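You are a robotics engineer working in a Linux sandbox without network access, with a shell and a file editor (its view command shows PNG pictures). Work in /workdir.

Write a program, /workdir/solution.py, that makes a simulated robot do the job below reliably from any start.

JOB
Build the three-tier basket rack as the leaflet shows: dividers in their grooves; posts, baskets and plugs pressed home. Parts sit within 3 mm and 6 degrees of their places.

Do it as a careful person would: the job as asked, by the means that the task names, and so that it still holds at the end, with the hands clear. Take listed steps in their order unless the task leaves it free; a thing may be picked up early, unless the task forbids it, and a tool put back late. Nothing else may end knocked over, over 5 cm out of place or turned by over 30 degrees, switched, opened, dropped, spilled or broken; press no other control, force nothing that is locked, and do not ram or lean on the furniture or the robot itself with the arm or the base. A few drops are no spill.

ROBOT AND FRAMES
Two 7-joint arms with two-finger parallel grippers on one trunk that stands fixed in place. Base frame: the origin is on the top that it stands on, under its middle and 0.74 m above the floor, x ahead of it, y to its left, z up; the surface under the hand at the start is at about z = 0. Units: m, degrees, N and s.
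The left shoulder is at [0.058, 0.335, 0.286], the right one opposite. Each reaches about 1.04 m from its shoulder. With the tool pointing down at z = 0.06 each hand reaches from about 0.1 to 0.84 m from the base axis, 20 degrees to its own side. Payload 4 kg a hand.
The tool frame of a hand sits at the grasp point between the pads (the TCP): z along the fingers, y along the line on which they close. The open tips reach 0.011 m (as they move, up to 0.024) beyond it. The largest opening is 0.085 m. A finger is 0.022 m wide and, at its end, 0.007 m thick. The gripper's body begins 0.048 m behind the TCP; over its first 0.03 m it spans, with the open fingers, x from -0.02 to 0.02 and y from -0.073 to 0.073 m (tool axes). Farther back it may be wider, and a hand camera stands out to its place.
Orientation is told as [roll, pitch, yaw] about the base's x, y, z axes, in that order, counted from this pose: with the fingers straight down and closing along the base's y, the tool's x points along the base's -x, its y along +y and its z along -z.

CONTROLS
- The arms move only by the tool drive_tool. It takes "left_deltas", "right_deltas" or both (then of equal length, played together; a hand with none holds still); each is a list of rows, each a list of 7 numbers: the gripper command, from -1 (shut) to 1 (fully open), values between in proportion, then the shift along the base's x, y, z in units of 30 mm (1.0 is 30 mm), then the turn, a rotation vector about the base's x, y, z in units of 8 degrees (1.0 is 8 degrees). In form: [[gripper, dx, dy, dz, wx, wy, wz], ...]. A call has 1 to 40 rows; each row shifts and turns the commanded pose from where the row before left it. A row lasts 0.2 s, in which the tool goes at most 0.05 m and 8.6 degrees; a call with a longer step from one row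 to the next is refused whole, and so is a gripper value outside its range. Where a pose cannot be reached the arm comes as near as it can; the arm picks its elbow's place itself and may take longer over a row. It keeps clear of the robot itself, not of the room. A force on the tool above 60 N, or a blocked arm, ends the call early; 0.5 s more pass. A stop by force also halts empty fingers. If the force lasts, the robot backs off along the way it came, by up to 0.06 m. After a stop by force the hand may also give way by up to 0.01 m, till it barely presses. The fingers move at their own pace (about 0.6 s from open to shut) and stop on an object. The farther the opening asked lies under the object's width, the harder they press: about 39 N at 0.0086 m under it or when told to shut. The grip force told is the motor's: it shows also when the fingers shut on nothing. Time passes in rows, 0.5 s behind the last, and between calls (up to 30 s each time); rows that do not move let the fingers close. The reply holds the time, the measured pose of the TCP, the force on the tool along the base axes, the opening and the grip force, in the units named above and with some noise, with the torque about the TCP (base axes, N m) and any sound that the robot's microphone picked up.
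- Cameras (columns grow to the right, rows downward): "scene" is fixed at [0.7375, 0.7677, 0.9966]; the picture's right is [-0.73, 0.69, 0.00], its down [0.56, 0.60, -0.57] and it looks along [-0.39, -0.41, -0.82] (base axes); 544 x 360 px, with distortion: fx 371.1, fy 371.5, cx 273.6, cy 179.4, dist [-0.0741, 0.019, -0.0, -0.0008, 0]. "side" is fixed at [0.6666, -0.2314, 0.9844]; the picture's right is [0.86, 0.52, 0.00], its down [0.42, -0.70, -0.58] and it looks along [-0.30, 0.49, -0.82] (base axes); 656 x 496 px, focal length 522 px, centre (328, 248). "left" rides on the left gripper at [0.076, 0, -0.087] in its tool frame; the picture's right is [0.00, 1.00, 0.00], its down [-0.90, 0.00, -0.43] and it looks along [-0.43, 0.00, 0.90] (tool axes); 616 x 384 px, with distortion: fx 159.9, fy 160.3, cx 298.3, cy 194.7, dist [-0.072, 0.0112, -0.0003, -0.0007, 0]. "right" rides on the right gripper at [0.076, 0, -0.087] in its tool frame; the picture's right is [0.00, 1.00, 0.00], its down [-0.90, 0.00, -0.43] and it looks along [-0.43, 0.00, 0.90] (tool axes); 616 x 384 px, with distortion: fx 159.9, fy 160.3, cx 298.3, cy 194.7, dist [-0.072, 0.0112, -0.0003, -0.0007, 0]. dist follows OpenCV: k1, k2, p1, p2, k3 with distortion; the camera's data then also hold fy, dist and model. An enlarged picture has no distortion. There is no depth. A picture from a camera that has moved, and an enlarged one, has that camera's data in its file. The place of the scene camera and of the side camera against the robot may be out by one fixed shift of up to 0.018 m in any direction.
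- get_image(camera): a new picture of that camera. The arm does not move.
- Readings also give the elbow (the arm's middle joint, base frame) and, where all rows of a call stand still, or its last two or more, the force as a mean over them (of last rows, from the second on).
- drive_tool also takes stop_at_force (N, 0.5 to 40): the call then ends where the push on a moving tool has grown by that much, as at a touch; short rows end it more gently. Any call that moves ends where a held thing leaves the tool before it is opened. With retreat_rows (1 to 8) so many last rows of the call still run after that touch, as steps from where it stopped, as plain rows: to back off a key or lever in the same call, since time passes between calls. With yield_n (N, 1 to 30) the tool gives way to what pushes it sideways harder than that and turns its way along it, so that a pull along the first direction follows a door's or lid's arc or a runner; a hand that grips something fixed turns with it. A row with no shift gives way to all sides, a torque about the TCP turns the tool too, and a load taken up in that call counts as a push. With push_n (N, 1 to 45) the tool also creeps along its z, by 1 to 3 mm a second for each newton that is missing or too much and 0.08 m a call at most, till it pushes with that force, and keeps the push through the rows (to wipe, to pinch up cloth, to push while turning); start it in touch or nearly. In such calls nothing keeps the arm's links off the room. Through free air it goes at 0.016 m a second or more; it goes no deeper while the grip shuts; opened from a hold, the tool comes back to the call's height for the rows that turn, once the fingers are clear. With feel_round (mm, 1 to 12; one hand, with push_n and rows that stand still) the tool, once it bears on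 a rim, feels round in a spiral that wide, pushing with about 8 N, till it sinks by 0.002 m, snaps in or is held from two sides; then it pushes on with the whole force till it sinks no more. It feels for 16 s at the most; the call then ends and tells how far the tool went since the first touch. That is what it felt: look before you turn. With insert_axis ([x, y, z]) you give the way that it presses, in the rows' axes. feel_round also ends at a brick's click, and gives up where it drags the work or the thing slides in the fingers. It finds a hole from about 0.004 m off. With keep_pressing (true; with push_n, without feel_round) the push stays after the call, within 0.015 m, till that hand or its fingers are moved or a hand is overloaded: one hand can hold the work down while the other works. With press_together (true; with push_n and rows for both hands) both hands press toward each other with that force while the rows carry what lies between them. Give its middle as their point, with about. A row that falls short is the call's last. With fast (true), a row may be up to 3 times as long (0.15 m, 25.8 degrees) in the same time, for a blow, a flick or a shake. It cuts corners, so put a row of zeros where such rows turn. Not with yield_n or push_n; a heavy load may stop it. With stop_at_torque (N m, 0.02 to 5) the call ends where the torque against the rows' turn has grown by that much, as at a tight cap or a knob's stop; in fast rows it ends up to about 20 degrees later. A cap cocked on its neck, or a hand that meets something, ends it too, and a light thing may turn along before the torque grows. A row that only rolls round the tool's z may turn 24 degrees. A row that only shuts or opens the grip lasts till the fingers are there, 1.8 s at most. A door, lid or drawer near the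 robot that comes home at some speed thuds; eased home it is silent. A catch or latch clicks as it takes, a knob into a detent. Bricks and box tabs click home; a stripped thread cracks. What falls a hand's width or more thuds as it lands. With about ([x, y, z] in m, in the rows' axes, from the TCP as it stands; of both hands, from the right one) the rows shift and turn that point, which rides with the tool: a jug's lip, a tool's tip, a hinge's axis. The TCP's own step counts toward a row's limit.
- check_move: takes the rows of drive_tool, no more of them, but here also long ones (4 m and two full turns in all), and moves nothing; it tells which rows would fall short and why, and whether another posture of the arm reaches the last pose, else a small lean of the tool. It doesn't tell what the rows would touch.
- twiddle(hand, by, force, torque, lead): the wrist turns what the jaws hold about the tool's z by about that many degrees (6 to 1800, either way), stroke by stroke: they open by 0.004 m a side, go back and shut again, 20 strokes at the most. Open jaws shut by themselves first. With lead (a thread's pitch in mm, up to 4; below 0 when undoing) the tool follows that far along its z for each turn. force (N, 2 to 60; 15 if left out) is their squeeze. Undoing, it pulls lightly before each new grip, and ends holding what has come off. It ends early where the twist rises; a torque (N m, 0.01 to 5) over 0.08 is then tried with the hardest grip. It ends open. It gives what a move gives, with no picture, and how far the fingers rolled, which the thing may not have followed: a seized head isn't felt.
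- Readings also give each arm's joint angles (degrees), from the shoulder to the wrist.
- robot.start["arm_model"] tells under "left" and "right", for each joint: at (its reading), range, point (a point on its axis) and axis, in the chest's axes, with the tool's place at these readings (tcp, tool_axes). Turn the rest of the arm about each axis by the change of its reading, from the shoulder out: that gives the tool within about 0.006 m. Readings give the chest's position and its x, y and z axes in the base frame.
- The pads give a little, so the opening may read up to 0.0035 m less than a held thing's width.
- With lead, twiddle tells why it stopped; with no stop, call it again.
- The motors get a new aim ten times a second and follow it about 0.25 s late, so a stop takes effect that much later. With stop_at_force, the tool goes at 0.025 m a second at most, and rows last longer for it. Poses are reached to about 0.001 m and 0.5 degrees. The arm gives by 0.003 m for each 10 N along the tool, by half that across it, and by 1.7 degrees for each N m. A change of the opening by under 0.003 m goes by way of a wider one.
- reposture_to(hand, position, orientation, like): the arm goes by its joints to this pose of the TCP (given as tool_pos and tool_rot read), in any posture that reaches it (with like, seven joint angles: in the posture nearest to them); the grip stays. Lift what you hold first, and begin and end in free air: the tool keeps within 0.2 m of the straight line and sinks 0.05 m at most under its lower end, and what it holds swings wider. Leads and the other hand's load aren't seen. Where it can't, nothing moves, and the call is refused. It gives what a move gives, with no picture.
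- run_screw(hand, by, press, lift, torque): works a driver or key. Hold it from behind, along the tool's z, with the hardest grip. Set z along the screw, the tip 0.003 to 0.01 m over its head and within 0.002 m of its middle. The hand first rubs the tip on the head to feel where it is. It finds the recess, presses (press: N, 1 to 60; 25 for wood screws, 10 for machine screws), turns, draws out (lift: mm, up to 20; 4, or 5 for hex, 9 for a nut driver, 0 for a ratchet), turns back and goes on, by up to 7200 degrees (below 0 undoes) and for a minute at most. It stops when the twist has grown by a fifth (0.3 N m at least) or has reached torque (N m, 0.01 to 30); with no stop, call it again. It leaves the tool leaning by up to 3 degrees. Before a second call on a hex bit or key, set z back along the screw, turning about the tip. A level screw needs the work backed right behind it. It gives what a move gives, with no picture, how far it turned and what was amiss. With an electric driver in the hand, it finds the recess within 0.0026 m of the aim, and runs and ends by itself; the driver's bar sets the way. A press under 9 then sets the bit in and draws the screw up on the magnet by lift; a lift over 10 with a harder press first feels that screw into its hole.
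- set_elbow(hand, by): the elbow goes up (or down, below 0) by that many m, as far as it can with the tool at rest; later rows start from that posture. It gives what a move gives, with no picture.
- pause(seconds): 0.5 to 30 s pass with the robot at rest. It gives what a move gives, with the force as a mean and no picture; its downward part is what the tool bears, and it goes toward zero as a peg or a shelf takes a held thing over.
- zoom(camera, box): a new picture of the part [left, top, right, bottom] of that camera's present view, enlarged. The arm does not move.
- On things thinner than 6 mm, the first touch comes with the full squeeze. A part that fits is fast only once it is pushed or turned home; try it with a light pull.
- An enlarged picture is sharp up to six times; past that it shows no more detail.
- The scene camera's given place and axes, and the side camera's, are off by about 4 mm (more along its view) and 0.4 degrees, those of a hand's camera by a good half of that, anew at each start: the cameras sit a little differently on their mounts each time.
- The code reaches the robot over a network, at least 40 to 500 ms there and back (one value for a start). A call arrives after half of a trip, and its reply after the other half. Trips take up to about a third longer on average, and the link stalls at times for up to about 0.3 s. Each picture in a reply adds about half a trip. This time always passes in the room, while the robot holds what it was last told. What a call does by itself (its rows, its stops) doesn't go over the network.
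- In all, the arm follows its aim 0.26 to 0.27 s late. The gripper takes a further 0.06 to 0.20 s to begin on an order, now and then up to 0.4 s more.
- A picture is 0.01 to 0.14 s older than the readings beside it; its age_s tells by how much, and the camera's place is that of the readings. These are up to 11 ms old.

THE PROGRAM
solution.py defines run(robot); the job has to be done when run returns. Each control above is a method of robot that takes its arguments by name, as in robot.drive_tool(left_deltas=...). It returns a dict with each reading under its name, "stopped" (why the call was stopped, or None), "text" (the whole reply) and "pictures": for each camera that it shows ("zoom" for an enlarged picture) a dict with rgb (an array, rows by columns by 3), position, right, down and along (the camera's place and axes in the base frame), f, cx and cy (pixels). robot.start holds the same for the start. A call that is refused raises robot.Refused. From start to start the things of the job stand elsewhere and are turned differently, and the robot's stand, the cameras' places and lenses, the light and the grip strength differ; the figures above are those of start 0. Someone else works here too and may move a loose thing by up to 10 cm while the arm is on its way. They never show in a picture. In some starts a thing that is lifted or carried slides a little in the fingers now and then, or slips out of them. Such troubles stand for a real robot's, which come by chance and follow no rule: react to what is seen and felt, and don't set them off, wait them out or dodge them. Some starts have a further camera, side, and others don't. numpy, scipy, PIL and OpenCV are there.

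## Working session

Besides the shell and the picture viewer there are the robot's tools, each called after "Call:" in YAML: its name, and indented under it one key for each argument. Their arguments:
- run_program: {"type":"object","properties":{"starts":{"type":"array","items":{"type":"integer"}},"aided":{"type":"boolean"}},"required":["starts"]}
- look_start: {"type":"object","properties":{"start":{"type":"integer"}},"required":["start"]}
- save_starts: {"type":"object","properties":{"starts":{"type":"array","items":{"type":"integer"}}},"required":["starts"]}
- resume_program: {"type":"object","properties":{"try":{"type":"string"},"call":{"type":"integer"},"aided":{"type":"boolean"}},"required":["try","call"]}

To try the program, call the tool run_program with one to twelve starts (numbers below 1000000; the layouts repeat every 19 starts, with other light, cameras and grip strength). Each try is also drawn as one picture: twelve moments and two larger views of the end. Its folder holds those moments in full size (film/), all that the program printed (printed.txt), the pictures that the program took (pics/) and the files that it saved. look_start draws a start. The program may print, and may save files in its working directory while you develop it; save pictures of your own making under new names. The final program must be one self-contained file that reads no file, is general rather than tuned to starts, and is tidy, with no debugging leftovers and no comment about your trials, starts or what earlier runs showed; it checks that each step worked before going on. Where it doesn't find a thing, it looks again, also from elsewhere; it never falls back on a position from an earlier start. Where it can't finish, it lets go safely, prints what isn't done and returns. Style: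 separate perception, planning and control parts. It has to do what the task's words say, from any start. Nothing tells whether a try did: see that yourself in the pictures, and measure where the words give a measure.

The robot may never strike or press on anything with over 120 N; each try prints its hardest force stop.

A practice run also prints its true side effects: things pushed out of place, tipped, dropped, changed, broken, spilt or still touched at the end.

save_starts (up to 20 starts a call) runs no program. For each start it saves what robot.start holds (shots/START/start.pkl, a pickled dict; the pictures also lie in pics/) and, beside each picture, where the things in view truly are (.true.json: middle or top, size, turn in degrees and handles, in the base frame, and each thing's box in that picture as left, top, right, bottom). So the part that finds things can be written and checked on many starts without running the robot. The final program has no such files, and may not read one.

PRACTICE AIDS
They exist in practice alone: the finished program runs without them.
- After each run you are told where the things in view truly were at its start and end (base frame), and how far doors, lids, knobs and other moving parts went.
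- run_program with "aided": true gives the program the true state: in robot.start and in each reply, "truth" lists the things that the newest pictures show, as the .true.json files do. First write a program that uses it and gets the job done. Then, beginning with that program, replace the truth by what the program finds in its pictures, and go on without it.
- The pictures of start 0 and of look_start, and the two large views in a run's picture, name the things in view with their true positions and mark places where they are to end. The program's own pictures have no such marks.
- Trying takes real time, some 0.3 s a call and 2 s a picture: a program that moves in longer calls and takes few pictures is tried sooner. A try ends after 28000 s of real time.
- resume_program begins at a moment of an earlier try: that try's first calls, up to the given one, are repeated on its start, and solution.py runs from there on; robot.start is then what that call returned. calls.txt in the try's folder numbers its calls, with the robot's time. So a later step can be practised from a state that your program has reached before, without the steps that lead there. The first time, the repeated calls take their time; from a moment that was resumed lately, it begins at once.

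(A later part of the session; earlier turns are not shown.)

```bash
cd /workdir && cat src/00_head.py src/10_kit.py
```

```text
"""Builds the three-tier basket rack.

The parts of this file, in order: the kit's measures, perception, planning, control and the job.
Poses are 4 x 4 matrices in the base frame; lengths are in m, angles in degrees unless named otherwise.
"""
import heapq
import itertools
from dataclasses import dataclass, field

import cv2
import numpy as np
from scipy.optimize import least_squares
from scipy.spatial.transform import Rotation

HANDS = ("left", "right")
UP = np.array([0.0, 0.0, 1.0])


class Trouble(Exception):
    """A step did not work."""


class Slipped(Trouble):
    """A held part left the fingers."""


# ======================================================================================
# Poses
# ======================================================================================

def pose_of(position=(0, 0, 0), rotation=None):
    pose = np.eye(4)
    pose[:3, 3] = position
    if rotation is not None:
        pose[:3, :3] = rotation
    return pose


def turned(axes, angles):
    return Rotation.from_euler(axes, angles, degrees=True).as_matrix()


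def level_pose(position, yaw=0.0):
    return pose_of(position, turned("z", yaw))


FINGERS_DOWN = np.diag([-1.0, 1.0, -1.0])


def tool_pose(position, yaw=0.0, pitch=0.0, roll=0.0):
    return pose_of(position, turned("xyz", [roll, pitch, yaw]) @ FINGERS_DOWN)


def shifted(pose, shift):
    moved = pose.copy()
    moved[..., :3, 3] += shift
    return moved


def inverse(pose):
    return pose_of(-pose[:3, :3].T @ pose[:3, 3], pose[:3, :3].T)


def transform(pose, points):
    return np.asarray(points, float) @ pose[:3, :3].T + pose[:3, 3]


def nudged(pose, step):
    """The pose after a shift and a rotation vector (rad), both in its own axes."""
    return pose @ pose_of(step[:3], Rotation.from_rotvec(step[3:6]).as_matrix())


def yaw_of(pose):
    return np.degrees(np.arctan2(pose[1, 0], pose[0, 0]))


def lean_of(pose):
    return np.degrees(np.arccos(np.clip(pose[2, 2], -1, 1)))


def angle_between(a, b):
    return np.degrees(Rotation.from_matrix(a[:3, :3].T @ b[:3, :3]).magnitude())


def gap_between(a, b):
    return np.linalg.norm(a[:3, 3] - b[:3, 3])


def unit(vectors):
    vectors = np.asarray(vectors, float)
    return vectors / np.maximum(np.linalg.norm(vectors, axis=-1, keepdims=True), 1e-12)


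def lattice(*axes):
    return np.array(list(itertools.product(*axes)), float)


def box_corners(middle, half):
    return np.asarray(middle, float) + lattice((-1, 1), (-1, 1), (-1, 1)) * half


# ======================================================================================
# The kit. Each part's frame sits in the middle of its top, z up, x along its long side.
# ======================================================================================

TABLE, BOARD = 0.0, 0.012
BLUE_TOP = BOARD + 0.060
BASKET_HALF = (0.122, 0.078)
BASKET_HEIGHT = 0.048
SOCKETS = lattice((-0.110, 0.110), (-0.066, 0.066), (0,))
TIER = 0.105
POST_LENGTH, POST_RADIUS, SPIGOT = 0.105, 0.0085, 0.012
DIVIDER_HEIGHT = 0.049
PLUG_HEIGHT, PLUG_RADIUS, PLUG_DOME = 0.023, 0.010, 0.0125
HEIGHT = {"basket": BASKET_HEIGHT, "post": POST_LENGTH, "divider": DIVIDER_HEIGHT, "plug": PLUG_HEIGHT}

# Solids as rounded boxes: middle, half sizes, rounding.
SOLIDS = {
    "basket": [((0, s * 0.071, -0.026), (0.115, 0.007, 0.022), 0) for s in (-1, 1)]
    + [((s * 0.115, 0, -0.024), (0.007, 0.078, 0.024), 0) for s in (-1, 1)]
    + [((0, 0, -0.046), (0.110, 0.066, 0.002), 0)],
    "post": [((0, 0, -POST_LENGTH / 2), (0, 0, POST_LENGTH / 2 - 0.006), POST_RADIUS)],
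    "divider": [((0, 0, -0.031), (0.061, 0.0012, 0.018), 0), ((0, 0, -0.007), (0.018, 0.0012, 0.007), 0)],
    "plug": [((0, 0, -PLUG_HEIGHT / 2), (0, 0, 0.003), PLUG_RADIUS)],
    "leg": [((0, 0, -0.030), (0, 0, 0.020), 0.009), ((0, 0, -0.056), (0.008, 0.008, 0), 0.006)],
    "post holder": [((0, 0, -0.101), (0.014, 0.014, 0.006), 0.001)],
    "divider holder": [((0, 0, -0.040), (0.027, 0.008, 0.009), 0)],
    "ground": [((0, 0, -0.05), (1.5, 1.5, 0.05), 0)],
}


def _balls(points, radius):
    return np.column_stack([points, np.full(len(points), radius)])


# The same solids as balls (x, y, z, radius), for a part that is carried.
BALLS = {
    "basket": np.vstack([
        _balls(lattice(np.linspace(-0.114, 0.114, 13), (-0.070, 0.070), (-0.008,)), 0.008),
        _balls(lattice((-0.114, 0.114), np.linspace(-0.05, 0.05, 6), (-0.008,)), 0.008),
        _balls(lattice(np.linspace(-0.099, 0.099, 11), np.linspace(-0.055, 0.055, 6), (-0.040,)), 0.008)]),
    "post": _balls(lattice((0,), (0,), np.linspace(-0.097, -0.008, 9)), POST_RADIUS),
    "divider": _balls(lattice(np.linspace(-0.057, 0.057, 11), (0,), (-0.045, -0.031, -0.017)), 0.004),
    "plug": _balls(lattice((0,), (0,), (-0.009, -0.014)), 0.009),
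}


@dataclass(eq=False)
class Part:
    kind: str
    pose: np.ndarray
    colour: str = ""
    fitted: bool = False

    @property
    def name(self):
        return f"{self.colour} {self.kind}".strip()

    @property
    def fallen(self):
        return lean_of(self.pose) > 35


def middle_of(kind, pose):
    return transform(pose, (0, 0, -HEIGHT[kind] / 2))


def corners_of(kind, pose, margin=0.0):
    """The corners of the boxes that hold a part."""
    return transform(pose, np.vstack([box_corners(middle, np.add(half, rounding + margin)) for middle, half, rounding in SOLIDS[kind]]))


def laid(kind, yaw, surface):
    """The pose of a part that lies over the origin: a divider on its face, another with its x down."""
    rotation = turned("z", yaw) @ turned("x" if kind == "divider" else "y", 90)
    rise = {"post": POST_RADIUS, "plug": PLUG_RADIUS, "divider": 0.0012}[kind]
    return pose_of((surface + rise) * UP + rotation[:, 2] * HEIGHT[kind] / 2, rotation)


def standing(kind, surface):
    """The poses, over the origin, in which a part may stand on a surface or in its holder."""
    top = surface + HEIGHT[kind] + (0.0025 if kind == "post" else 0)
    return [level_pose(top * UP, yaw) for yaw in np.arange(0, 180, 7.5 if kind == "divider" else 180)]


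def lying(kind, surface):
    """The poses, over the origin, in which a part may lie after a fall."""
    poses = [laid(kind, yaw, surface) for yaw in np.arange(0, 360, 20 if kind == "plug" else 7.5)]
    return poses + ([pose_of(surface * UP, turned("y", 180))] if kind == "plug" else [])


@dataclass(eq=False)
class Slot:
    """A part's place in the frame of the basket that bears it."""
    kind: str
    base: str
    pose: np.ndarray
    colour: str = ""
    part: Part = None

    @property
    def name(self):
        return f"{self.colour} {self.kind} on the {self.base} basket".strip()


def leaflet():
    """The leaflet's steps after the first, which stands built; the slots of a step have no order."""
    def dividers(base, *places):
        return [Slot("divider", base, level_pose((x, 0, 0.004), 90)) for x in places]

    def corners(kind, base, rise):
        return [Slot(kind, base, pose_of(socket + rise * UP)) for socket in SOCKETS]

    def basket(colour, base):
        return [Slot("basket", base, pose_of(TIER * UP), colour)]

    return [dividers("blue", -0.040, 0.040), corners("post", "blue", POST_LENGTH - SPIGOT), basket("pink", "blue"),
            dividers("pink", 0), corners("post", "pink", POST_LENGTH - SPIGOT), basket("yellow", "pink"),
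            dividers("yellow", 0), corners("plug", "yellow", PLUG_DOME)]
```

```bash
cd /workdir && cat src/20_perception.py
```

```text
# ======================================================================================
# Perception: parts' poses from pictures
# ======================================================================================

class View:
    """An undistorted picture. mount is the correction of its camera's pose, shared by all its pictures."""

    def __init__(self, picture, mount):
        self.rgb = np.asarray(picture["rgb"], np.uint8)
        axes = Rotation.from_matrix(np.column_stack([picture["right"], picture["down"], picture["along"]]))
        self.told = pose_of(picture["position"], axes.as_matrix())
        self.mount = mount
        self.focal = np.array([picture["f"], picture.get("fy", picture["f"])], float)
        self.centre = np.array([picture["cx"], picture["cy"]], float)
        self.size = np.array(self.rgb.shape[1::-1])
        self.edges, self.screens, self._poses = {}, [], {}

    @property
    def pose(self):
        key = self.mount.tobytes()
        if key not in self._poses:
            self._poses[key] = nudged(self.told, self.mount)
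        return self._poses[key]

    def hide(self, points):
        """Notes that a convex thing with these corners stands in front of what is looked at."""
        pixels = self.project(points)
        self.screens.append(pixels[_hull(pixels)])

    def project(self, points, pose=None):
        pose = self.pose if pose is None else pose
        local = (np.asarray(points, float) - pose[:3, 3]) @ pose[:3, :3]
        return local[..., :2] / np.maximum(local[..., 2:], 1e-3) * self.focal + self.centre

    def sees(self, points, border=2):
        pixels, ahead = self.project(points), (points - self.pose[:3, 3]) @ self.pose[:3, 2] > 0.01
        return ((pixels > border) & (pixels < self.size - 1 - border)).all(-1) & ahead

    def shows(self, points):
        """Which points lie in the picture and behind none of its screens."""
        shown, pixels = self.sees(points, 3), self.project(points)
        for screen in self.screens:
            shown &= ~_inside(pixels, screen, 3.0)
        return shown

    def on_plane(self, pixels, height):
        """Where the pixels' rays meet the level plane."""
        pose, pixels = self.pose, np.asarray(pixels, float)
        rays = np.concatenate([(pixels - self.centre) / self.focal, np.ones_like(pixels[..., :1])], -1) @ pose[:3, :3].T
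        return pose[:3, 3] + rays * (height - pose[2, 3]) / np.minimum(rays[..., 2:], -0.05)

    def flatten(self, image, plane, half, grain):
        """The image as it lies on the x-y plane of a pose; outside the picture it is nan."""
        xs, ys = (np.arange(-round(h / grain), round(h / grain) + 1) * grain for h in half)
        points = np.stack(np.broadcast_arrays(xs[None], ys[:, None], 0.0), -1)
        return sample(image, self.project(transform(plane, points)), np.nan), points


def sample(image, pixels, outside=0.0):
    grid = np.ascontiguousarray(pixels, np.float32).reshape(-1, pixels.shape[-2], 2)
    pieces = [cv2.remap(image, grid[i:i + 30000], None, cv2.INTER_LINEAR, borderMode=cv2.BORDER_CONSTANT,
                        borderValue=(outside,) * 4) for i in range(0, len(grid), 30000)]
    return np.concatenate(pieces).reshape(pixels.shape[:-1] + image.shape[2:])


def _hull(pixels):
    return cv2.convexHull(np.float32(pixels), returnPoints=False)[:, 0]


def _inside(pixels, corners, margin):
    """Which pixels lie in the convex polygon, grown by the margin."""
    sides = unit(np.roll(corners, -1, 0) - corners)
    reach = pixels[:, None] - corners
    return (sides[:, 0] * reach[..., 1] - sides[:, 1] * reach[..., 0] > -margin).all(1)


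def colourfulness(view, colour):
    """How strongly each pixel shows a basket's colour, whatever its brightness."""
    rgb = cv2.GaussianBlur(view.rgb.astype(np.float32), (0, 0), 0.5)
    weights = {"blue": (-1, 0, 1), "pink": (0.8, -2, 1.2), "yellow": (-0.6, 1.6, -1)}[colour]
    return rgb @ np.float32(weights) / (rgb.sum(2) + 40)


def disc(radius):
    return cv2.getStructuringElement(cv2.MORPH_ELLIPSE, (2 * int(radius) + 1,) * 2)


# --- Baskets: found by colour and outline, measured by the holes in their floors ---

FLOOR_LEVEL = -0.045
HOLE_PITCH = np.array([0.01332, 0.01309])
HOLE_CELLS = np.array([cell for cell in lattice(range(15), range(8)) if tuple(cell) not in ((7, 3), (7, 4))])
HOLES = np.column_stack([(HOLE_CELLS - (7, 3.5)) * HOLE_PITCH, np.full(len(HOLE_CELLS), FLOOR_LEVEL)])
_CORNER = 0.012 * np.array([(np.cos(a), np.sin(a), 0) for a in np.arange(12) * np.pi / 6])
BASKET_HULL = np.vstack([(SOCKETS[:, None] + _CORNER + (0, 0, z)).reshape(-1, 3) for z in (0, -0.022)]
                        + [lattice((-0.106, 0.106), (-0.060, 0.060), (-BASKET_HEIGHT,))])


def basket_outlines(view, colour, top):
    """Level poses of baskets whose outlines fit patches of the colour, the best first."""
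    score = colourfulness(view, colour)
    contours = []
    for share, neck in ((0.42, 1), (0.65, 2)):
        mask = (score > max(0.07, share * np.percentile(score, 99))).astype(np.uint8)
        mask = cv2.morphologyEx(cv2.morphologyEx(mask, cv2.MORPH_CLOSE, disc(1)), cv2.MORPH_OPEN, disc(neck))
        contours += cv2.findContours(mask, cv2.RETR_EXTERNAL, cv2.CHAIN_APPROX_SIMPLE)[0]
    ways = np.array([(np.cos(a), np.sin(a)) for a in np.arange(48) * np.pi / 24]).T
    found = []
    for contour in contours:
        if cv2.contourArea(contour) < 1500:
            continue
        pixels = contour[:, 0].astype(float)
        middle, sides, angle = cv2.minAreaRect(np.float32(view.on_plane(pixels, top)[:, :2] * 1000))
        if not (170 < max(sides) < 340 and 110 < min(sides) < 240):
            continue
        extents = pixels @ ways
        inside = ((pixels > 1) & (pixels < view.size - 2)).all(1)[extents.argmax(0)]

        def misfit(x):
            hull = view.project(transform(level_pose((x[0], x[1], top), x[2]), BASKET_HULL))
            return ((hull @ ways).max(0) - extents.max(0)) * inside

        guess = [middle[0] / 1000, middle[1] / 1000, angle + (0 if sides[0] > sides[1] else 90)]
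        fit = least_squares(misfit, guess, loss="cauchy", f_scale=2.0, x_scale=(0.001, 0.001, 0.5))
        found.append((np.abs(fit.fun).mean(), level_pose((fit.x[0], fit.x[1], top), fit.x[2])))
    return [pose for _, pose in sorted(found, key=lambda entry: entry[0])]


def hole_spots(view, colour, pose):
    """The middles of what look like floor holes, in the frame of a basket at about this pose."""
    grain = 0.0006
    flat, points = view.flatten(colourfulness(view, colour), pose @ pose_of((0, 0, FLOOR_LEVEL)), (0.135, 0.085), grain)
    flat = np.nan_to_num(flat, nan=-1.0)
    window = np.ones((25, 25), np.uint8)
    solid = cv2.morphologyEx(cv2.GaussianBlur(flat, (0, 0), 1.0), cv2.MORPH_CLOSE, window)
    open_ = np.maximum(cv2.morphologyEx(cv2.GaussianBlur(flat, (0, 0), 2.0), cv2.MORPH_OPEN, window), 0)
    mask = (solid > 0.04) & (solid - flat > np.maximum(0.5 * (solid - open_), 0.025))
    mask = cv2.morphologyEx(mask.astype(np.uint8), cv2.MORPH_OPEN, disc(2))
    _, _, stats, middles = cv2.connectedComponentsWithStats(mask, connectivity=4)
    sides, areas = stats[:, 2:4] * grain, stats[:, 4] * grain ** 2
    good = (sides.min(1) > 0.0048) & (sides.max(1) < 0.0122) & (areas > 0.62 * sides.prod(1))
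    if good.any():
        good &= areas > 0.68 * np.median(areas[good])
    return np.column_stack([points[0, 0, :2] + middles[good] * grain, np.full(good.sum(), FLOOR_LEVEL)])


def _largest_lattice(spots):
    """The largest group of spots that are each other's neighbours in the floor's grid, with their cells."""
    steps = (spots[None, :, :2] - spots[:, None, :2]) / HOLE_PITCH
    cells = np.round(steps)
    linked = (np.abs(cells).sum(2) == 1) & (np.linalg.norm(steps - cells, axis=2) < 0.25)
    best, left = {}, set(range(len(spots)))
    while left:
        queue = [left.pop()]
        group = {queue[0]: np.zeros(2)}
        for i in queue:
            for j in left.intersection(np.flatnonzero(linked[i]).tolist()):
                group[j] = group[i] + cells[i, j]
                left.remove(j)
                queue.append(j)
        best = max(best, group, key=len)
    return np.array(list(best)), np.array(list(best.values()))


@dataclass
class Sighting:
    """Floor holes of a basket, matched to pixels of a view."""
    view: View
    holes: np.ndarray
    pixels: np.ndarray
    pose: np.ndarray


FREE = (0.02, 0.02, 0.02, 0.15, 0.15, 0.15)
STANDING = (0.02, 0.02, 0.00002, 0.0002, 0.0002, 0.15)


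def _softened(misses, scale):
    return misses / (1 + (misses / scale) ** 2) ** 0.25


def _fit_holes(view, pose, holes, pixels, doubt):
    def misfit(step):
        return np.r_[_softened((view.project(transform(nudged(pose, step), holes)) - pixels).ravel(), 0.5), 0.3 * step / doubt]

    return nudged(pose, least_squares(misfit, np.zeros(6), x_scale=0.001, max_nfev=25).x)


def _matched(view, pose, pixels, within):
    """The floor holes that have a spot within so many m, and those spots' pixels."""
    local = inverse(pose)
    eye, camera = transform(local, view.pose[:3, 3]), local @ view.pose
    rays = np.column_stack([(pixels - view.centre) / view.focal, np.ones(len(pixels))]) @ camera[:3, :3].T
    spots = eye + rays * (FLOOR_LEVEL - eye[2]) / rays[:, 2:]
    gaps = np.linalg.norm(HOLES[:, None] - spots[None], axis=2)
    near = gaps.min(1) < within
    return HOLES[near], pixels[gaps.argmin(1)[near]]


def sight_basket(view, colour, guess, doubt=STANDING, fewest=16):
    """A basket's exact pose near a guess, or None."""
    spots = hole_spots(view, colour, guess)
    if len(spots) < fewest:
        return None
    pixels = view.project(transform(guess, spots))
    members, cells = _largest_lattice(spots)
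    if len(members) < 8:
        return None
    cells += np.round(np.median(spots[members, :2] / HOLE_PITCH + (7, 3.5) - cells, axis=0))
    holes = np.column_stack([(cells - (7, 3.5)) * HOLE_PITCH, spots[members, 2]])
    pose = _fit_holes(view, guess, holes, pixels[members], doubt)
    options = [pose @ pose_of((*(shift * HOLE_PITCH), 0)) for shift in lattice(range(-2, 3), range(-1, 2))]
    pose = max(options, key=lambda option: len(_matched(view, option, pixels, 0.003)[0]) - gap_between(option, guess) / 0.009)
    for within in (0.003, 0.0012):
        holes, matches = _matched(view, pose, pixels, within)
        if len(holes) < fewest:
            return None
        pose = _fit_holes(view, pose, holes, matches, doubt)
        if within == 0.003:
            pixels = view.project(transform(pose, hole_spots(view, colour, pose)))
            if len(pixels) < fewest:
                return None
    return Sighting(view, holes, matches, pose) if np.ptp(holes[:, :2], axis=0).min() > 0.025 else None


def rim_agrees(view, colour, pose):
    """Whether the basket's colour ends at its rim on all sides that are seen: the holes alone repeat."""
    score = colourfulness(view, colour)
    hull = view.project(transform(pose, BASKET_HULL))
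    hull, verdicts = hull[_hull(hull)], []
    for axis, side in itertools.product((0, 1), (-1, 1)):
        rim = np.zeros((13, 3))
        rim[:, axis], rim[:, 1 - axis] = side * (BASKET_HALF[axis] - 0.005), np.linspace(-0.9, 0.9, 13) * BASKET_HALF[1 - axis]
        inner, outer = transform(pose, rim), transform(pose, rim + 0.011 * side * np.eye(3)[axis])
        shown = view.shows(inner) & view.shows(outer) & ~_inside(view.project(outer), hull, 1.0)
        if shown.sum() >= 4:
            on, off = (sample(score, view.project(points[shown])[None])[0] for points in (inner, outer))
            verdicts.append(np.mean((on > 0.06) & (off < 0.6 * on)) > 0.45)
    return len(verdicts) >= 2 and all(verdicts)


def calibrate(sightings, mounts, top):
    """Corrects the cameras' mounts in place from sightings of one basket that stood still; gives its pose."""
    pose = level_pose((*sightings[0].pose[:2, 3], top), yaw_of(sightings[0].pose))
    which = [[sighting.view.mount is mount for mount in mounts].index(True) for sighting in sightings]
    mount_doubt = np.tile([0.002, 0.002, 0.004] + [0.004] * 3, len(mounts))
    view_doubt = np.tile([0.00025] * 3 + [0.0005] * 3, len(sightings))

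    def misfit(x):
        basket = nudged(pose, x[:6])
        shared, own = x[6:6 + len(mount_doubt)], x[6 + len(mount_doubt):]
        errors = [0.3 * shared / mount_doubt, 0.3 * own / view_doubt, 0.3 * x[2:5] / 0.0003]
        for sighting, i, extra in zip(sightings, which, own.reshape(-1, 6)):
            camera = nudged(sighting.view.told, shared[6 * i:6 * i + 6] + extra)
            misses = (sighting.view.project(transform(basket, sighting.holes), camera) - sighting.pixels).ravel()
            errors.append(0.5 * _softened(misses, 0.7))
        return np.concatenate(errors)

    x = least_squares(misfit, np.zeros(6 + len(mount_doubt) + len(view_doubt)), x_scale=0.001, max_nfev=12).x
    for i, mount in enumerate(mounts):
        mount[:] = x[6 + 6 * i:12 + 6 * i]
    return nudged(pose, x[:6])
```

```bash
cd /workdir && cat src/25_edges.py
```

```text
# --- Posts, plugs and dividers: found and measured by their outlines ---

def _lathe(*profile):
    angles = np.arange(36) * np.pi / 18
    return np.array([(r * np.cos(a), r * np.sin(a), z) for r, z in profile for a in angles])


def _plate(*corners):
    return np.array([(i * x, j * 0.0012, z) for x, z in corners for i in (-1, 1) for j in (-1, 1)])


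def _slot(x):
    half = ((-0.0028, 0.0086), (-0.0014, 0.0103), (0.0014, 0.0103), (0.0028, 0.0086))
    return np.array([(x + i * dx, 0, -0.031 + i * dz) for i in (1, -1) for dx, dz in half])


# Each part as convex pieces, and the marks on it: closed lines, with the sides from which they are seen.
PIECES = {
    "post": [_lathe((0.00745, 0), (0.00845, -0.002), (0.00845, -0.0933)),
             _lathe((0.00665, -0.0933), (0.00665, -0.103), (0.0054, -0.105))],
    "plug": [_lathe((0.0087, 0), (0.0101, -0.0028), (0.0101, -0.0117)),
             _lathe((0.0066, -0.0117), (0.0066, -0.0203), (0.0051, -0.023))],
    "divider": [_plate((0.0613, -0.013), (0.0572, -0.0455), (0.0545, -0.049)), _plate((0.014, 0), (0.0195, -0.013))],
}
MARKS = {
    "post": [(_lathe((0.00645, 0)), [(0, 0, 1)])],
    "plug": [],
    "divider": [(_slot(x), [(0, 1, 0), (0, -1, 0)]) for x in (np.arange(8) - 3.5) * 0.0126],
}


def outline(view, kind, pose, count, whole=False):
    """About so many points (base frame) on the edges that a part shows, and their normals in the picture.
    Unless the whole is asked for, points outside the picture or behind its screens are left out."""
    loops = []
    for piece in PIECES[kind]:
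        points = transform(pose, piece)
        loops.append(points[_hull(view.project(points))])
    eye = transform(inverse(pose), view.pose[:3, 3])
    marks = [transform(pose, line) for line, faces in MARKS[kind] if (np.array(faces) @ unit(eye - line[0])).max() > 0.35]
    corners = [view.project(loop) for loop in loops + marks]
    sides = [np.roll(loop, -1, 0) - loop for loop in corners]
    lengths = [np.linalg.norm(side, axis=1) + 1e-9 for side in sides]
    spacing = sum(map(np.sum, lengths)) / count
    points, normals = [], []
    for i, (loop, side, length) in enumerate(zip(loops + marks, sides, lengths)):
        ends = np.cumsum(length)
        along = np.arange(spacing / 2, ends[-1], spacing)
        k = np.searchsorted(ends, along)
        spots = loop[k] + (1 - (ends[k] - along) / length[k])[:, None] * (np.roll(loop, -1, 0) - loop)[k]
        pixels = view.project(spots)
        shown = whole | view.shows(spots)
        for j in range(len(loops) if i < len(loops) else 0):
            shown &= (j == i) | ~_inside(pixels, corners[j], 1.0)
        points.append(spots[shown])
        normals.append(unit(side[k][shown][:, ::-1] * (1, -1)))
    return np.vstack(points), np.vstack(normals)


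def edge_image(view, blur):
    """For each pixel: twice the direction of its edge as a vector no longer than 1, and the edge's strength."""
    if blur not in view.edges:
        rgb = cv2.GaussianBlur(view.rgb.astype(np.float32), (0, 0), blur)
        total = rgb.sum(2, keepdims=True) + 45
        tones = np.concatenate([np.log(total), rgb @ np.float32([[4, -2], [0, 4], [-4, -2]]) / total], 2)
        gx, gy = (cv2.Sobel(tones, -1, *order, scale=blur / 8) for order in ((1, 0), (0, 1)))
        xx, yy, xy = (gx * gx).sum(2), (gy * gy).sum(2), (gx * gy).sum(2)
        floor = 0.012 ** 2 + 4 * np.median(xx + yy)
        view.edges[blur] = np.dstack([(xx - yy) / (xx + yy + floor), 2 * xy / (xx + yy + floor), np.sqrt(xx + yy)]).astype(np.float32)
    return view.edges[blur]


def _doubled(normals):
    return np.column_stack([normals[:, 0] ** 2 - normals[:, 1] ** 2, 2 * normals[:, 0] * normals[:, 1]])


def _agreement(view, blur, pixels, normals):
    """How well edges with these normals lie at each set of pixels: 1 at best, 0 by chance."""
    return (sample(edge_image(view, blur), pixels)[..., :2] * _doubled(normals)).sum(-1).mean(-1)


def _blur_for(view, place, length):
    """The blur (px) that evens out so many m at a place."""
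    pixels = length * view.focal[0] / np.linalg.norm(place - view.pose[:3, 3])
    return float(2.0 ** np.clip(np.round(np.log2(pixels)), 0, 3))


def _nearest_edges(view, pixels, normals, reach):
    """For each pixel, how far along its normal the best edge lies, and how clear that edge is (0 to 1)."""
    steps = np.arange(-reach - 0.5, reach + 0.6, 0.5)
    found = sample(edge_image(view, 1.0), pixels[:, None] + steps[:, None] * normals[:, None])
    clear, strength = (found[..., :2] * _doubled(normals)[:, None]).sum(-1)[:, 1:-1], found[..., 2]
    before, here, after = strength[:, :-2], strength[:, 1:-1], strength[:, 2:]
    merit = np.maximum(clear, 0) * here ** 0.3 * ((here >= before) & (here > after)) / (1 + (steps[1:-1] / reach) ** 2)
    at = np.arange(len(pixels)), merit.argmax(1)
    bend = np.maximum(2 * here[at] - before[at] - after[at], 1e-9)
    return steps[1:-1][at[1]] + np.clip(0.25 * (after[at] - before[at]) / bend, -0.5, 0.5), np.where(merit[at] > 0, clear[at], 0)


@dataclass
class Fit:
    """A pose that fits a part's outline; support is the share of the outline that was seen there."""
    pose: np.ndarray
    support: float
    merit: float


class Matcher:
    """Fits a part to views. The part may be off its guess by the doubt: shifts and turns (rad) in a frame."""

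    def __init__(self, views, kind, guess, doubt, frame=None):
        self.views, self.kind, self.doubt = views, kind, np.array(doubt, float)
        self.frame = pose_of(middle_of(kind, guess)) if frame is None else frame
        self.local = inverse(self.frame) @ guess

    def _pose(self, x):
        return nudged(self.frame, x * self.doubt) @ self.local

    def _outlines(self, x, count):
        """For each view that shows the part: its edges' pixels and normals, and how they move with x."""
        pose = self._pose(x)
        nearby = [self._pose(x + step) @ inverse(pose) for step in 0.01 * np.eye(6)]
        for view in self.views:
            points, normals = outline(view, self.kind, pose, count)
            if len(points) > count / 4:
                pixels = view.project(points)
                moves = np.stack([view.project(transform(other, points)) - pixels for other in nearby], 2) / 0.01
                yield view, pixels, normals, moves

    def _starts(self, count):
        """Places within the doubt where the blurred edges agree best, some way apart."""
        tries = np.random.default_rng(0).uniform(-2.2, 2.2, (4000, 6)) * np.linspace(0, 1, 4000)[:, None] ** 0.25
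        scores, shifts = -0.01 * (tries ** 2 * (self.doubt > 0)).sum(1), []
        for view, pixels, normals, moves in self._outlines(np.zeros(6), 70):
            moved = np.einsum("pkd,nd->npk", moves, tries)
            blur = _blur_for(view, self.frame[:3, 3], 0.12 * self.doubt[:3].max())
            scores = scores + _agreement(view, blur, pixels + moved, normals) / len(self.views)
            shifts.append((moved * normals).sum(2) / blur)
        starts = []
        while shifts and len(starts) < count and np.isfinite(scores.max()):
            best = scores.argmax()
            starts.append(tries[best])
            scores[np.hstack([shift - shift[best] for shift in shifts]).std(1) < 1.2] = -np.inf
        return starts

    def refine(self, x=np.zeros(6), reaches=(6, 4, 2.5, 2)):
        for reach in reaches:
            rows = [(*_nearest_edges(view, pixels, normals, reach), np.einsum("pkd,pk->pd", moves, normals))
                    for view, pixels, normals, moves in self._outlines(x, 140)]
            if not rows:
                return Fit(self._pose(x), 0.0, 0.0)
            gaps, clear, slopes = (np.concatenate(column) for column in zip(*rows))
            step = np.zeros(6)
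            for width in (reach / 1.5, reach / 2.5, reach / 3.5, reach / 3.5):
                weights = 0.3 * clear / (1 + ((gaps - slopes @ step) / width) ** 2) ** 2
                step = np.linalg.solve((slopes.T * weights) @ slopes + np.eye(6), slopes.T @ (weights * gaps) - x)
            x = x + step
        support = float(np.mean(clear * np.exp(-0.5 * ((gaps - slopes @ step) / 0.9) ** 2)))
        return Fit(self._pose(x), support, support - 0.01 * float(x @ x))

    def best(self, starts=4):
        return max((self.refine(x) for x in [np.zeros(6)] + self._starts(starts)), key=lambda fit: fit.merit)


# Points that show a part's own colour.
SKINS = {
    "post": lattice((0,), (0,), np.linspace(-0.085, -0.012, 9)),
    "plug": lattice((-0.004, 0, 0.004), (-0.004, 0, 0.004), (-0.004,)),
    "divider": np.vstack([lattice(np.linspace(-0.05, 0.05, 9), (0,), (-0.016,)), lattice((-0.008, 0, 0.008), (0,), (-0.005,))]),
}


def paleness(view):
    """1 where a pixel is white or grey, 0 where it is coloured or black."""
    rgb = cv2.GaussianBlur(view.rgb.astype(np.float32), (0, 0), 0.7)
    total = rgb.sum(2) + 20
    tint = np.hypot((rgb[..., 0] - rgb[..., 2]) / total - 0.02, 1.3 * (rgb @ np.float32([-1, 2, -1])) / total)
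    return (np.clip((0.21 - tint) / 0.07, 0, 1) * np.clip((total - 70) / 50, 0, 1)).astype(np.float32)


def _looks_right(view, kind, pose, pale):
    """Whether the picture has the part's colour at the pose. A plug's top is also no darker than what is round it."""
    pixels = view.project(transform(pose, SKINS[kind]))[None]
    if kind == "plug" and lean_of(pose) < 35:
        light = view.rgb.sum(2, dtype=np.float32)
        around = view.project(transform(pose, _lathe((0.017, -0.006))))[None]
        if np.median(sample(light, pixels)) < 0.85 * np.median(sample(light, around)):
            return False
    return sample(pale, pixels).mean() > 0.45


def _peaks(view, kind, stances, area, pale):
    """Poses at which the outline agrees with the picture better than nearby, the best first."""
    tile, grain = 0.072, 0.003
    low, high = np.array(area[:2]), np.array(area[2:])
    counts = np.ceil((high - low) / tile).astype(int)
    size = (high - low) / counts
    spots = [np.linspace(-side / 2, side / 2, 1 + int(np.ceil(side / grain))) for side in size]
    shifts, peaks = lattice(*spots, (0,)), []
    for cell, stance in itertools.product(lattice(*map(range, counts)), stances):
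        pose = shifted(stance, (*(low + (cell + 0.5) * size), 0))
        edge_on = kind == "divider" and abs(unit(view.pose[:3, 3] - pose[:3, 3]) @ pose[:3, 1]) < 0.15
        if edge_on or not view.sees(pose[:3, 3] + shifts[::37]).any():
            continue
        likely = np.flatnonzero(sample(pale, view.project(transform(pose, SKINS[kind]) + shifts[:, None])).mean(1) > 0.35)
        if len(likely):
            points, normals = outline(view, kind, pose, 60, whole=True)
            scores = np.zeros((len(spots[0]), len(spots[1])), np.float32)
            scores.flat[likely] = _agreement(view, _blur_for(view, pose[:3, 3], 0.0016),
                                             view.project(points + shifts[likely, None]), normals)
            tops = np.flatnonzero((scores > 0.22) & (scores == cv2.dilate(scores, np.ones((5, 5), np.uint8))))
            peaks += [(scores.flat[i], shifted(pose, shifts[i])) for i in tops]
    return [pose for _, pose in sorted(peaks, key=lambda peak: -peak[0])]


def doubt_for(kind, pose):
    """How far a loose part may be from where a search puts it: shifts and turns (rad) in the base's axes."""
    if lean_of(pose) > 35:
        return (0.004, 0.004, 0.007, 0.06, 0.06, 0.15 if kind == "plug" else 0.07)
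    return (0.003, 0.003, 0.0007, 0, 0, 0.06 * (kind == "divider"))


def search(view, kind, stances, area, hidden_by=(), tries=36):
    """Fits of parts in one of the stances anywhere in an area (least x and y, greatest x and y), the best first.
    Places in line with the parts of hidden_by are left out."""
    pale = paleness(view)
    covers = [view.project(transform(part.pose, BASKET_HULL) if part.kind == "basket"
                           else corners_of(part.kind, part.pose, -0.001)) for part in hidden_by]
    covers = [cover[_hull(cover)] for cover in covers]
    tried, fits = [], []
    for pose in _peaks(view, kind, stances, area, pale):
        middle = middle_of(kind, pose)
        if (sum(np.linalg.norm(middle - other) < 0.022 for other in tried) >= (8 if lean_of(pose) > 35 else 3)
                or any(_inside(view.project(middle[None]), cover, 0.0)[0] for cover in covers)):
            continue
        tried.append(middle)
        fit = Matcher([view], kind, pose, doubt_for(kind, pose)).refine(reaches=(3 * _blur_for(view, middle, 0.0012), 5, 3, 2))
        if view.shows(transform(fit.pose, SKINS[kind])).mean() > 0.6 and _looks_right(view, kind, fit.pose, pale):
            fits.append(fit)
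        if len(tried) == tries:
            break
    return distinct(kind, fits)


def distinct(kind, fits):
    """The best fit at each place, the best first."""
    kept = []
    for fit in sorted(fits, key=lambda fit: -fit.merit):
        if all(np.linalg.norm(middle_of(kind, fit.pose) - middle_of(kind, other.pose)) > 0.022 for other in kept):
            kept.append(fit)
    return kept


def find_basket(view, colour, tops):
    """The sighting of a basket that is in view as a whole, with its top at about one of the heights, or None."""
    sightings = [sight_basket(view, colour, guess, FREE, 30) for top in tops for guess in basket_outlines(view, colour, top)]
    sightings = [sighting for sighting in sightings if sighting and rim_agrees(view, colour, sighting.pose)]
    return max(sightings, key=lambda sighting: len(sighting.holes), default=None)


def levelled(pose, top=None):
    return level_pose((*pose[:2, 3], pose[2, 3] if top is None else top), yaw_of(pose))


def fit_on_points(pose, local, points):
    """The pose shifted and turned in the level so that its local points come nearest to the points."""
    def misfit(x):
        return (transform(nudged(pose, (x[0], x[1], 0, 0, 0, x[2])), local) - points)[:, :2].ravel() * 1000

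    x = least_squares(misfit, np.zeros(3), x_scale=0.001).x
    return nudged(pose, (x[0], x[1], 0, 0, 0, x[2]))
```

```bash
cd /workdir && cat src/30_planning.py
```

```text
# ======================================================================================
# Planning: the arms' kinematics, clearances and routes
# ======================================================================================

class Linkage:
    """One arm's kinematics, for many postures at a time. Joint angles are in rad."""

    def __init__(self, start, hand):
        model = start["arm_model"][hand]
        chest = pose_of(start["chest position"], np.array(start["chest axes"]).T)
        self.zero = np.radians(model["at"])
        self.limits = np.radians(model["range"])
        self.points = transform(chest, model["point"])
        self.axes = unit(np.array(model["axis"]) @ chest[:3, :3].T)
        self.tool = chest @ pose_of(model["tcp"], Rotation.from_matrix(np.array(model["tool_axes"]).T).as_matrix())
        self.shoulder = self.points[1]

    def forward(self, q):
        """The tool's poses, and a point and the axis of each joint."""
        q = np.atleast_2d(q)
        turn, shift = np.tile(np.eye(3), (len(q), 1, 1)), np.zeros((len(q), 3))
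        points, axes = np.empty((len(q), 7, 3)), np.empty((len(q), 7, 3))
        for i in range(7):
            points[:, i], axes[:, i] = turn @ self.points[i] + shift, turn @ self.axes[i]
            cross = np.cross(np.eye(3), self.axes[i])
            angle = (q[:, i] - self.zero[i])[:, None, None]
            turn = turn @ (np.eye(3) + np.sin(angle) * cross + (1 - np.cos(angle)) * (cross @ cross))
            shift = points[:, i] - turn @ self.points[i]
        poses = np.tile(np.eye(4), (len(q), 1, 1))
        poses[:, :3, :3], poses[:, :3, 3] = turn @ self.tool[:3, :3], turn @ self.tool[:3, 3] + shift
        return poses, points, axes

    def _first_guess(self, goals):
        q = np.tile(np.sign(self.zero[3]) * np.radians([0, 15, 0, 95, 0, 70, 0]), (len(goals), 1))
        _, points, _ = self.forward(q[:1])
        ahead = points[0, 5] - self.shoulder
        wrists = goals[:, :3, 3] - 0.31 * goals[:, :3, 2] - self.shoulder
        swing = np.arctan2(wrists[:, 1], wrists[:, 0]) - np.arctan2(ahead[1], ahead[0])
        q[:, 0] = _wrapped(swing * np.sign(self.axes[0, 2]))
        poses, _, axes = self.forward(q)
        have, want = poses[:, :3, 1], goals[:, :3, 1]
        q[:, 6] = np.arctan2((np.cross(have, want) * axes[:, 6]).sum(1), (have * want).sum(1))
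        return q

    def solve(self, goals, near=None):
        """Elbow-up postures for the poses, and how far (rad) each stays inside the joints' limits."""
        goals = np.reshape(goals, (-1, 4, 4))
        q = self._first_guess(goals) if near is None else np.broadcast_to(near, (len(goals), 7)).copy()
        free, open_ = [0, 1, 3, 4, 5, 6], np.arange(len(goals))
        for _ in range(40):
            poses, points, axes = self.forward(q[open_])
            twist = Rotation.from_matrix(goals[open_, :3, :3] @ poses[:, :3, :3].transpose(0, 2, 1)).as_rotvec()
            error = np.hstack([goals[open_, :3, 3] - poses[:, :3, 3], 0.3 * twist])
            jacobian = np.concatenate([np.cross(axes, poses[:, None, :3, 3] - points), 0.3 * axes], 2)[:, free]
            normal = jacobian @ jacobian.transpose(0, 2, 1) + 1e-5 * np.eye(6)
            step = np.linalg.solve(normal, jacobian @ error[..., None])[..., 0]
            step *= np.minimum(1, 0.35 / np.maximum(np.abs(step).max(1, keepdims=True), 1e-9))
            q[np.ix_(open_, free)] += step
            open_ = open_[np.linalg.norm(error, axis=1) > 1e-4]
            if not len(open_):
                break
        if near is None:
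            q = _wrapped(q)
        slack = np.minimum(q - self.limits[:, 0], self.limits[:, 1] - q)
        slack[:, 3] = np.minimum(slack[:, 3], np.abs(q[:, 3]) - np.radians(15))
        slack[:, 5] = np.minimum(slack[:, 5], np.sign(self.zero[3]) * q[:, 5] - np.radians(5))
        slack = slack.min(1)
        slack[open_] = -1.0
        return q, slack


def _wrapped(angles):
    return (angles + np.pi) % (2 * np.pi) - np.pi


def tip_length(opening):
    """How far the finger tips reach beyond the TCP."""
    return float(np.interp(opening, (0, 0.02, 0.042, 0.064, 0.085), (0.0257, 0.0255, 0.0235, 0.0195, 0.0125)))


def finger_balls(opening):
    half, tip = opening / 2, tip_length(opening)
    side = [(0.0065, half + 0.0045, tip - 0.004, 0.0045), (0.005, half + 0.007, tip - 0.014, 0.007),
            (0.005, half + 0.007, tip - 0.026, 0.007), (0.005, half + 0.010, tip - 0.036, 0.009)]
    return np.array([(i * x, j * y, z, r) for x, y, z, r in side for i in (-1, 1) for j in (-1, 1)])


def finger_corners(opening):
    """The corners of each finger, as it shows in pictures."""
    half, tip = opening / 2, tip_length(opening)
    profile = [(half, tip), (half + 0.007, tip), (half + 0.014, tip - 0.008), (half, tip - 0.038), (half + 0.020, tip - 0.038)]
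    return [np.array([(x, side * y, z) for x in (-0.011, 0.011) for y, z in profile]) for side in (-1, 1)]


def palm_balls(opening):
    half, tip, knuckle = opening / 2, tip_length(opening), 0.048 + 0.15 * opening
    side = [(0.006, half + 0.017, tip - 0.049, 0.014), (0.006, (half + 0.017 + knuckle) / 2, tip - 0.070, 0.014),
            (0.006, knuckle, tip - 0.092, 0.015)]
    links = [(i * x, j * y, z, r) for x, y, z, r in side for i in (-1, 1) for j in (-1, 1)]
    body = [(0, -0.016, -0.070, 0.023), (0, 0.016, -0.070, 0.023), (0, 0, -0.098, 0.038), (0, 0, -0.125, 0.042),
            (-0.043, 0, -0.102, 0.024), (0.080, 0, -0.100, 0.027), (0.050, 0, -0.110, 0.020),
            (0.058, -0.028, -0.155, 0.024), (0.058, 0, -0.155, 0.024), (0.058, 0.028, -0.155, 0.024)]
    wrist = [(0, 0, z, 0.046) for z in (-0.16, -0.20, -0.24, -0.28)]
    return np.array(links + body + wrist)


def arm_balls(points):
    """Balls along the upper arm and the forearm, from the joints' points of many postures."""
    shoulder, elbow, wrist = points[:, 1, None], points[:, 3, None], points[:, 5, None]
    upper = shoulder + np.linspace(0.07, 1, 14)[:, None] * (elbow - shoulder)
    fore = elbow + np.linspace(0.12, 1, 8)[:, None] * (wrist - elbow)
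    return np.concatenate([upper, fore], 1), np.r_[[0.050] * 13, 0.062, [0.048] * 7, 0.056]


class Obstacles:
    """Rounded boxes, each a pose with half sizes and a rounding."""

    def __init__(self, boxes):
        self.turns = np.array([pose[:3, :3] for pose, _, _ in boxes])
        self.middles = np.array([pose[:3, 3] for pose, _, _ in boxes])
        self.halves = np.array([half for _, half, _ in boxes], float)
        self.roundings = np.array([rounding for _, _, rounding in boxes], float)

    def clearance(self, centres, radii, most=0.06):
        """The least gap of each set of balls; centres has the shape (sets, balls, 3)."""
        gaps = np.full(len(centres), most)
        reach = np.abs(self.turns) @ self.halves[..., None]
        reach = reach[..., 0] + (self.roundings + radii.max() + most)[:, None]
        low, high = centres.min(1), centres.max(1)
        for i in range(len(self.middles)):
            near = ((low < self.middles[i] + reach[i]) & (high > self.middles[i] - reach[i])).all(1)
            if near.any():
                out = np.abs((centres[near] - self.middles[i]) @ self.turns[i]) - self.halves[i]
                distance = np.linalg.norm(np.maximum(out, 0), axis=2) + np.minimum(out.max(2), 0)
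                gaps[near] = np.minimum(gaps[near], (distance - radii).min(1) - self.roundings[i])
        return gaps


def boxes_of(part):
    return [(part.pose @ pose_of(middle), half, rounding) for middle, half, rounding in SOLIDS[part.kind]]


@dataclass
class Load:
    """A held part, its pose in the tool frame, and the hold that it was taken with."""
    part: Part
    pose: np.ndarray
    hold: "Hold"


class Workshop:
    """What is known to stand in the room, and the places where parts stood before they were taken."""

    def __init__(self):
        self.ground = Part("ground", pose_of(BOARD * UP), fitted=True)
        self.parts = [self.ground]
        self.fixtures = [(pose_of((0, 0, 0.5)), (0.01, 0.01, 0.5), 0.05)]
        self.vacant = []

    def loose(self, kind, colour=""):
        return [part for part in self.parts if (part.kind, part.colour) == (kind, colour) and not part.fitted]

    def basket(self, colour):
        return next(part for part in self.parts if part.colour == colour)

    def near(self, place, distance):
        """The parts that come within the distance of a place."""
        ball = np.reshape(place, (1, 1, 3))
        return [part for part in self.parts if Obstacles(boxes_of(part)).clearance(ball, np.zeros(1), 0.1)[0] < distance]


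class Planner:
    """Finds postures and routes for one arm that keep clear of the room and of the other arm."""

    ROUTE_MARGIN = 0.022

    def __init__(self, linkage, workshop):
        self.linkage, self.workshop = linkage, workshop
        self.other_arm = []

    def body(self, q, opening):
        """The arm and its hand as obstacles for the other arm."""
        poses, points, _ = self.linkage.forward(q)
        centres, radii = arm_balls(points)
        boxes = [(pose_of(centre), (0, 0, 0), radius + 0.02) for centre, radius in zip(centres[0, ::2], radii[::2])]
        boxes.append((poses[0] @ pose_of((0.02, 0, -0.19)), (0.03, 0.025, 0.12), 0.07))
        boxes.append((poses[0] @ pose_of((0, 0, -0.02)), (0, opening / 2, 0.02), 0.045))
        return boxes + [self._column()]

    def _column(self):
        x, y, z = self.linkage.shoulder
        return pose_of((x, y, z / 2)), (0, 0, z / 2), 0.056

    def _obstacles(self, without, extra=()):
        boxes = [box for part in self.workshop.parts if part not in without for box in boxes_of(part)]
        return Obstacles(boxes + self.workshop.fixtures + self.other_arm + list(extra))

    def clearance(self, q, opening, load=None, touching=(), fingers=True):
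        """The least gap for each posture. The fingers and the load may come near the parts in touching."""
        poses, points, _ = self.linkage.forward(q)
        held = [load.part] if load else []

        def gaps(balls, without):
            centres = balls[:, :3] @ poses[:, :3, :3].transpose(0, 2, 1) + poses[:, None, :3, 3]
            upper, radii = arm_balls(points)
            to_arm = np.linalg.norm(centres[:, :, None] - upper[:, None, :10:2], axis=3) - radii[0]
            return np.minimum(self._obstacles(without, [self._column()]).clearance(centres, balls[:, 3]),
                              (to_arm.min(2) - balls[:, 3]).min(1))

        least = np.minimum(self._obstacles(held).clearance(*arm_balls(points)) + 0.004, gaps(palm_balls(opening), held))
        if fingers:
            least = np.minimum(least, gaps(finger_balls(opening), held + list(touching)))
        if load:
            balls = BALLS[load.part.kind].copy()
            balls[:, :3] = transform(load.pose, balls[:, :3])
            least = np.minimum(least, gaps(balls, held + list(touching)))
        return least

    def _stations(self, q, opening, load, sideways):
        """Clear postures above, beyond and beside the tool's place at q."""
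        pose = self.linkage.forward(q)[0][0]
        outward = unit((pose[:3, 3] - self.linkage.shoulder) * (1, 1, 0))
        shifts = [0 * outward, 0.08 * outward, 0.18 * outward, (0.12, 0, 0)] + [by * np.cross(UP, outward) for by in sideways]
        goals = [shifted(pose, rise * UP + shift) for rise in (0, 0.05, 0.11, 0.19, 0.29, 0.40) for shift in shifts
                 if (rise or np.any(shift)) and pose[2, 3] + rise < 0.58]
        postures, slack = self.linkage.solve(np.array(goals), near=q)
        postures = postures[slack > 0.02]
        return postures[self.clearance(postures, opening, load) > self.ROUTE_MARGIN] if len(postures) else postures

    def _leg_is_clear(self, a, b, ends, opening, load):
        share = np.linspace(0, 1, 2 + int(np.degrees(np.abs(b - a)[:6].sum() + np.abs(b - a)[6] / 3) / 2.0))
        postures = a + share[:, None] * (b - a)
        places = self.linkage.forward(postures)[0][:, :3, 3]
        from_a, from_b = (np.linalg.norm(places - places[i], axis=1) for i in (0, -1))
        needed = np.minimum(self.ROUTE_MARGIN, np.minimum(ends[0] + 0.1 * from_a, ends[1] + 0.1 * from_b) - 0.002)
        coarse = slice(None, None, 5)
        return all((self.clearance(postures[part], opening, load) >= needed[part]).all() for part in (coarse, slice(None)))

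    def route(self, start, goal, opening, load=None):
        """Postures to pass from start to goal, the goal included, or None."""
        ends = self.clearance(np.array([start, goal]), opening, load)
        if self._leg_is_clear(start, goal, ends, opening, load):
            return [goal]
        for sideways in ((), (-0.2, -0.08, 0.08, 0.2)):
            stations = [self._stations(q, opening, load, sideways) for q in (start, goal)]
            route = self._search(np.vstack([start, goal, *stations]), ends, opening, load)
            if route:
                return route
        return None

    def _search(self, nodes, ends, opening, load):
        """The cheapest clear way through the postures, from the first to the second."""
        gaps = np.r_[ends, np.full(len(nodes) - 2, 1.0)]
        steps = np.abs(nodes[:, None] - nodes[None])
        cost = steps.max(2) + 0.15 * steps.sum(2) + 0.3
        queue, settled = [(0.0, 0.0, (0,))], set()
        while queue:
            _, so_far, path = heapq.heappop(queue)
            at = path[-1]
            if at in settled or (len(path) > 1 and not self._leg_is_clear(
                    nodes[path[-2]], nodes[at], gaps[[path[-2], at]], opening, load)):
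                continue
            if at == 1:
                return [nodes[i] for i in path[1:]]
            settled.add(at)
            for i in set(range(len(nodes))) - settled:
                heapq.heappush(queue, (so_far + cost[at, i] + (cost[i, 1] if i != 1 else 0), so_far + cost[at, i], path + (i,)))
        return None

    def rate_approaches(self, goals, retreats, opening, load=None, touching=(), final_opening=None):
        """For tool poses that are reached in a straight line from goal + retreat: the postures at the
        line's start and a margin (m), below 0 where the line is out of reach or not clear."""
        goals = np.asarray(goals)
        retreats = np.broadcast_to(retreats, (len(goals), 3))
        postures, slack = self.linkage.solve(shifted(goals, retreats))
        margin = np.full(len(goals), 0.03)
        q = postures.copy()
        for share in (1.0, 0.0, 0.33, 0.66):
            alive = np.flatnonzero((slack > np.radians(2.5)) & (margin > 0))
            if not len(alive):
                break
            q[alive], here = self.linkage.solve(shifted(goals[alive], share * retreats[alive]), near=postures[alive])
            slack[alive] = np.minimum(slack[alive], here)
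            near = [self.workshop.ground, *touching] if share < 1 else ()
            margin[alive] = np.minimum(margin[alive], self.clearance(q[alive], opening, load, near))
            if final_opening is not None:
                margin[alive] = np.minimum(margin[alive], self.clearance(q[alive], final_opening, None, near))
        return postures, np.minimum(margin, (np.degrees(slack) - 2.5) * 0.002)


@dataclass
class Hold:
    """A way to hold a part: the tool's pose in the part's frame, and the opening to come with."""
    pose: np.ndarray
    opening: float
    width: float
    cost: float


def by_corner(corner, pitch, width):
    """The tool pose with this pitch at which the fingers' lowest edge lies at the corner."""
    return tool_pose(corner, 0, pitch) @ pose_of((0.011 * np.sign(pitch), 0, -tip_length(width)))


def upright_holds(kind):
    pitches = (0, -10, 10, -18, 18, -25, 25, -32, 32)
    if kind == "post":
        return [Hold(tool_pose((0, 0, -0.021), 0, pitch), 0.031, 0.017, abs(pitch + 6) / 25) for pitch in pitches]
    if kind == "divider":
        return [Hold(tool_pose((0, 0, -0.001), 0, pitch), 0.022, 0.0025, abs(pitch) / 25) for pitch in pitches]
    if kind == "plug":
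        return [Hold(by_corner((0.0085 * np.sign(pitch), 0, -0.0108), pitch, 0.020), 0.040, 0.020, abs(pitch) / 12)
                for pitch in pitches[:7]]
    return [Hold(tool_pose((0, 0.0660, -0.010), yaw, pitch), 0.044, 0.0245, abs(pitch) / 12)
            for yaw in (0, 180) for pitch in pitches[:7]]


def fallen_holds(part):
    """Holds with the finger tips down at the surface. Posts and plugs are taken aslant, so that a quarter turn
    stands them up; a divider is taken across its height, near one end."""
    about = pose_of(rotation=turned("z", 180))
    if part.kind == "divider":
        return [Hold(pose_of((0.042, side * (0.001 - tip_length(0.036)), -0.031), turned("x", -90 * side)), 0.046, 0.036, 0)
                for side in (-1, 1)]
    holds = []
    for slant in (45, 35, 55, 65, 25):
        if part.kind == "post":
            pose = by_corner((-0.0045 * np.cos(np.radians(slant)) + POST_RADIUS - 0.0215 * np.cos(np.radians(slant)) + 0.0025, 0,
                              -0.025 - 0.022 * np.sin(np.radians(slant))), -slant, 0.017)
        holds.append(slant)
    return holds


def plan_look(planner, posture, lens, target, distance, slant, bearing, opening, load=None, wrist=None):
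    """A clear tool pose and posture from which the camera has the target ahead of the fingers, or None.

    The camera stands about so far from the target, slant degrees off the vertical, toward the bearing
    (degrees from +x; None leaves it free). wrist is the angle wished for the last joint."""
    options = []
    for yaw, extra, more, off in itertools.product(range(0, 360, 20), (0, 0.05, 0.11), (0, 14, 28), (0, 17)):
        tool = tool_pose((0, 0, 0), yaw, 25 - off - slant - more)
        sight = tool[:3, :3] @ turned("y", off) @ lens[:3, 2]
        aside = 0 if bearing is None else abs((yaw - bearing) % 360 - 180)
        options.append((shifted(tool, target - (distance + extra) * sight - tool[:3, :3] @ lens[:3, 3]),
                        extra / 0.06 + more / 14 + aside / 20 + abs(25 - off - slant - more) / 60))
    poses, costs = map(np.array, zip(*[option for option in options if option[1] < 6]))
    postures, slack = planner.linkage.solve(poses)
    costs = costs + 0.5 * np.abs(postures - posture).max(1) + np.where(slack > 0.06, 0, np.inf)
    if wrist is not None:
        costs += np.abs(np.degrees(postures[:, 6]) - wrist) / 20
    for batch in np.array_split(np.argsort(costs), 12):
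        good = batch[(planner.clearance(postures[batch], opening, load) > 0.028) & np.isfinite(costs[batch])]
        if len(good):
            return poses[good[0]], postures[good[0]]
    return None
```

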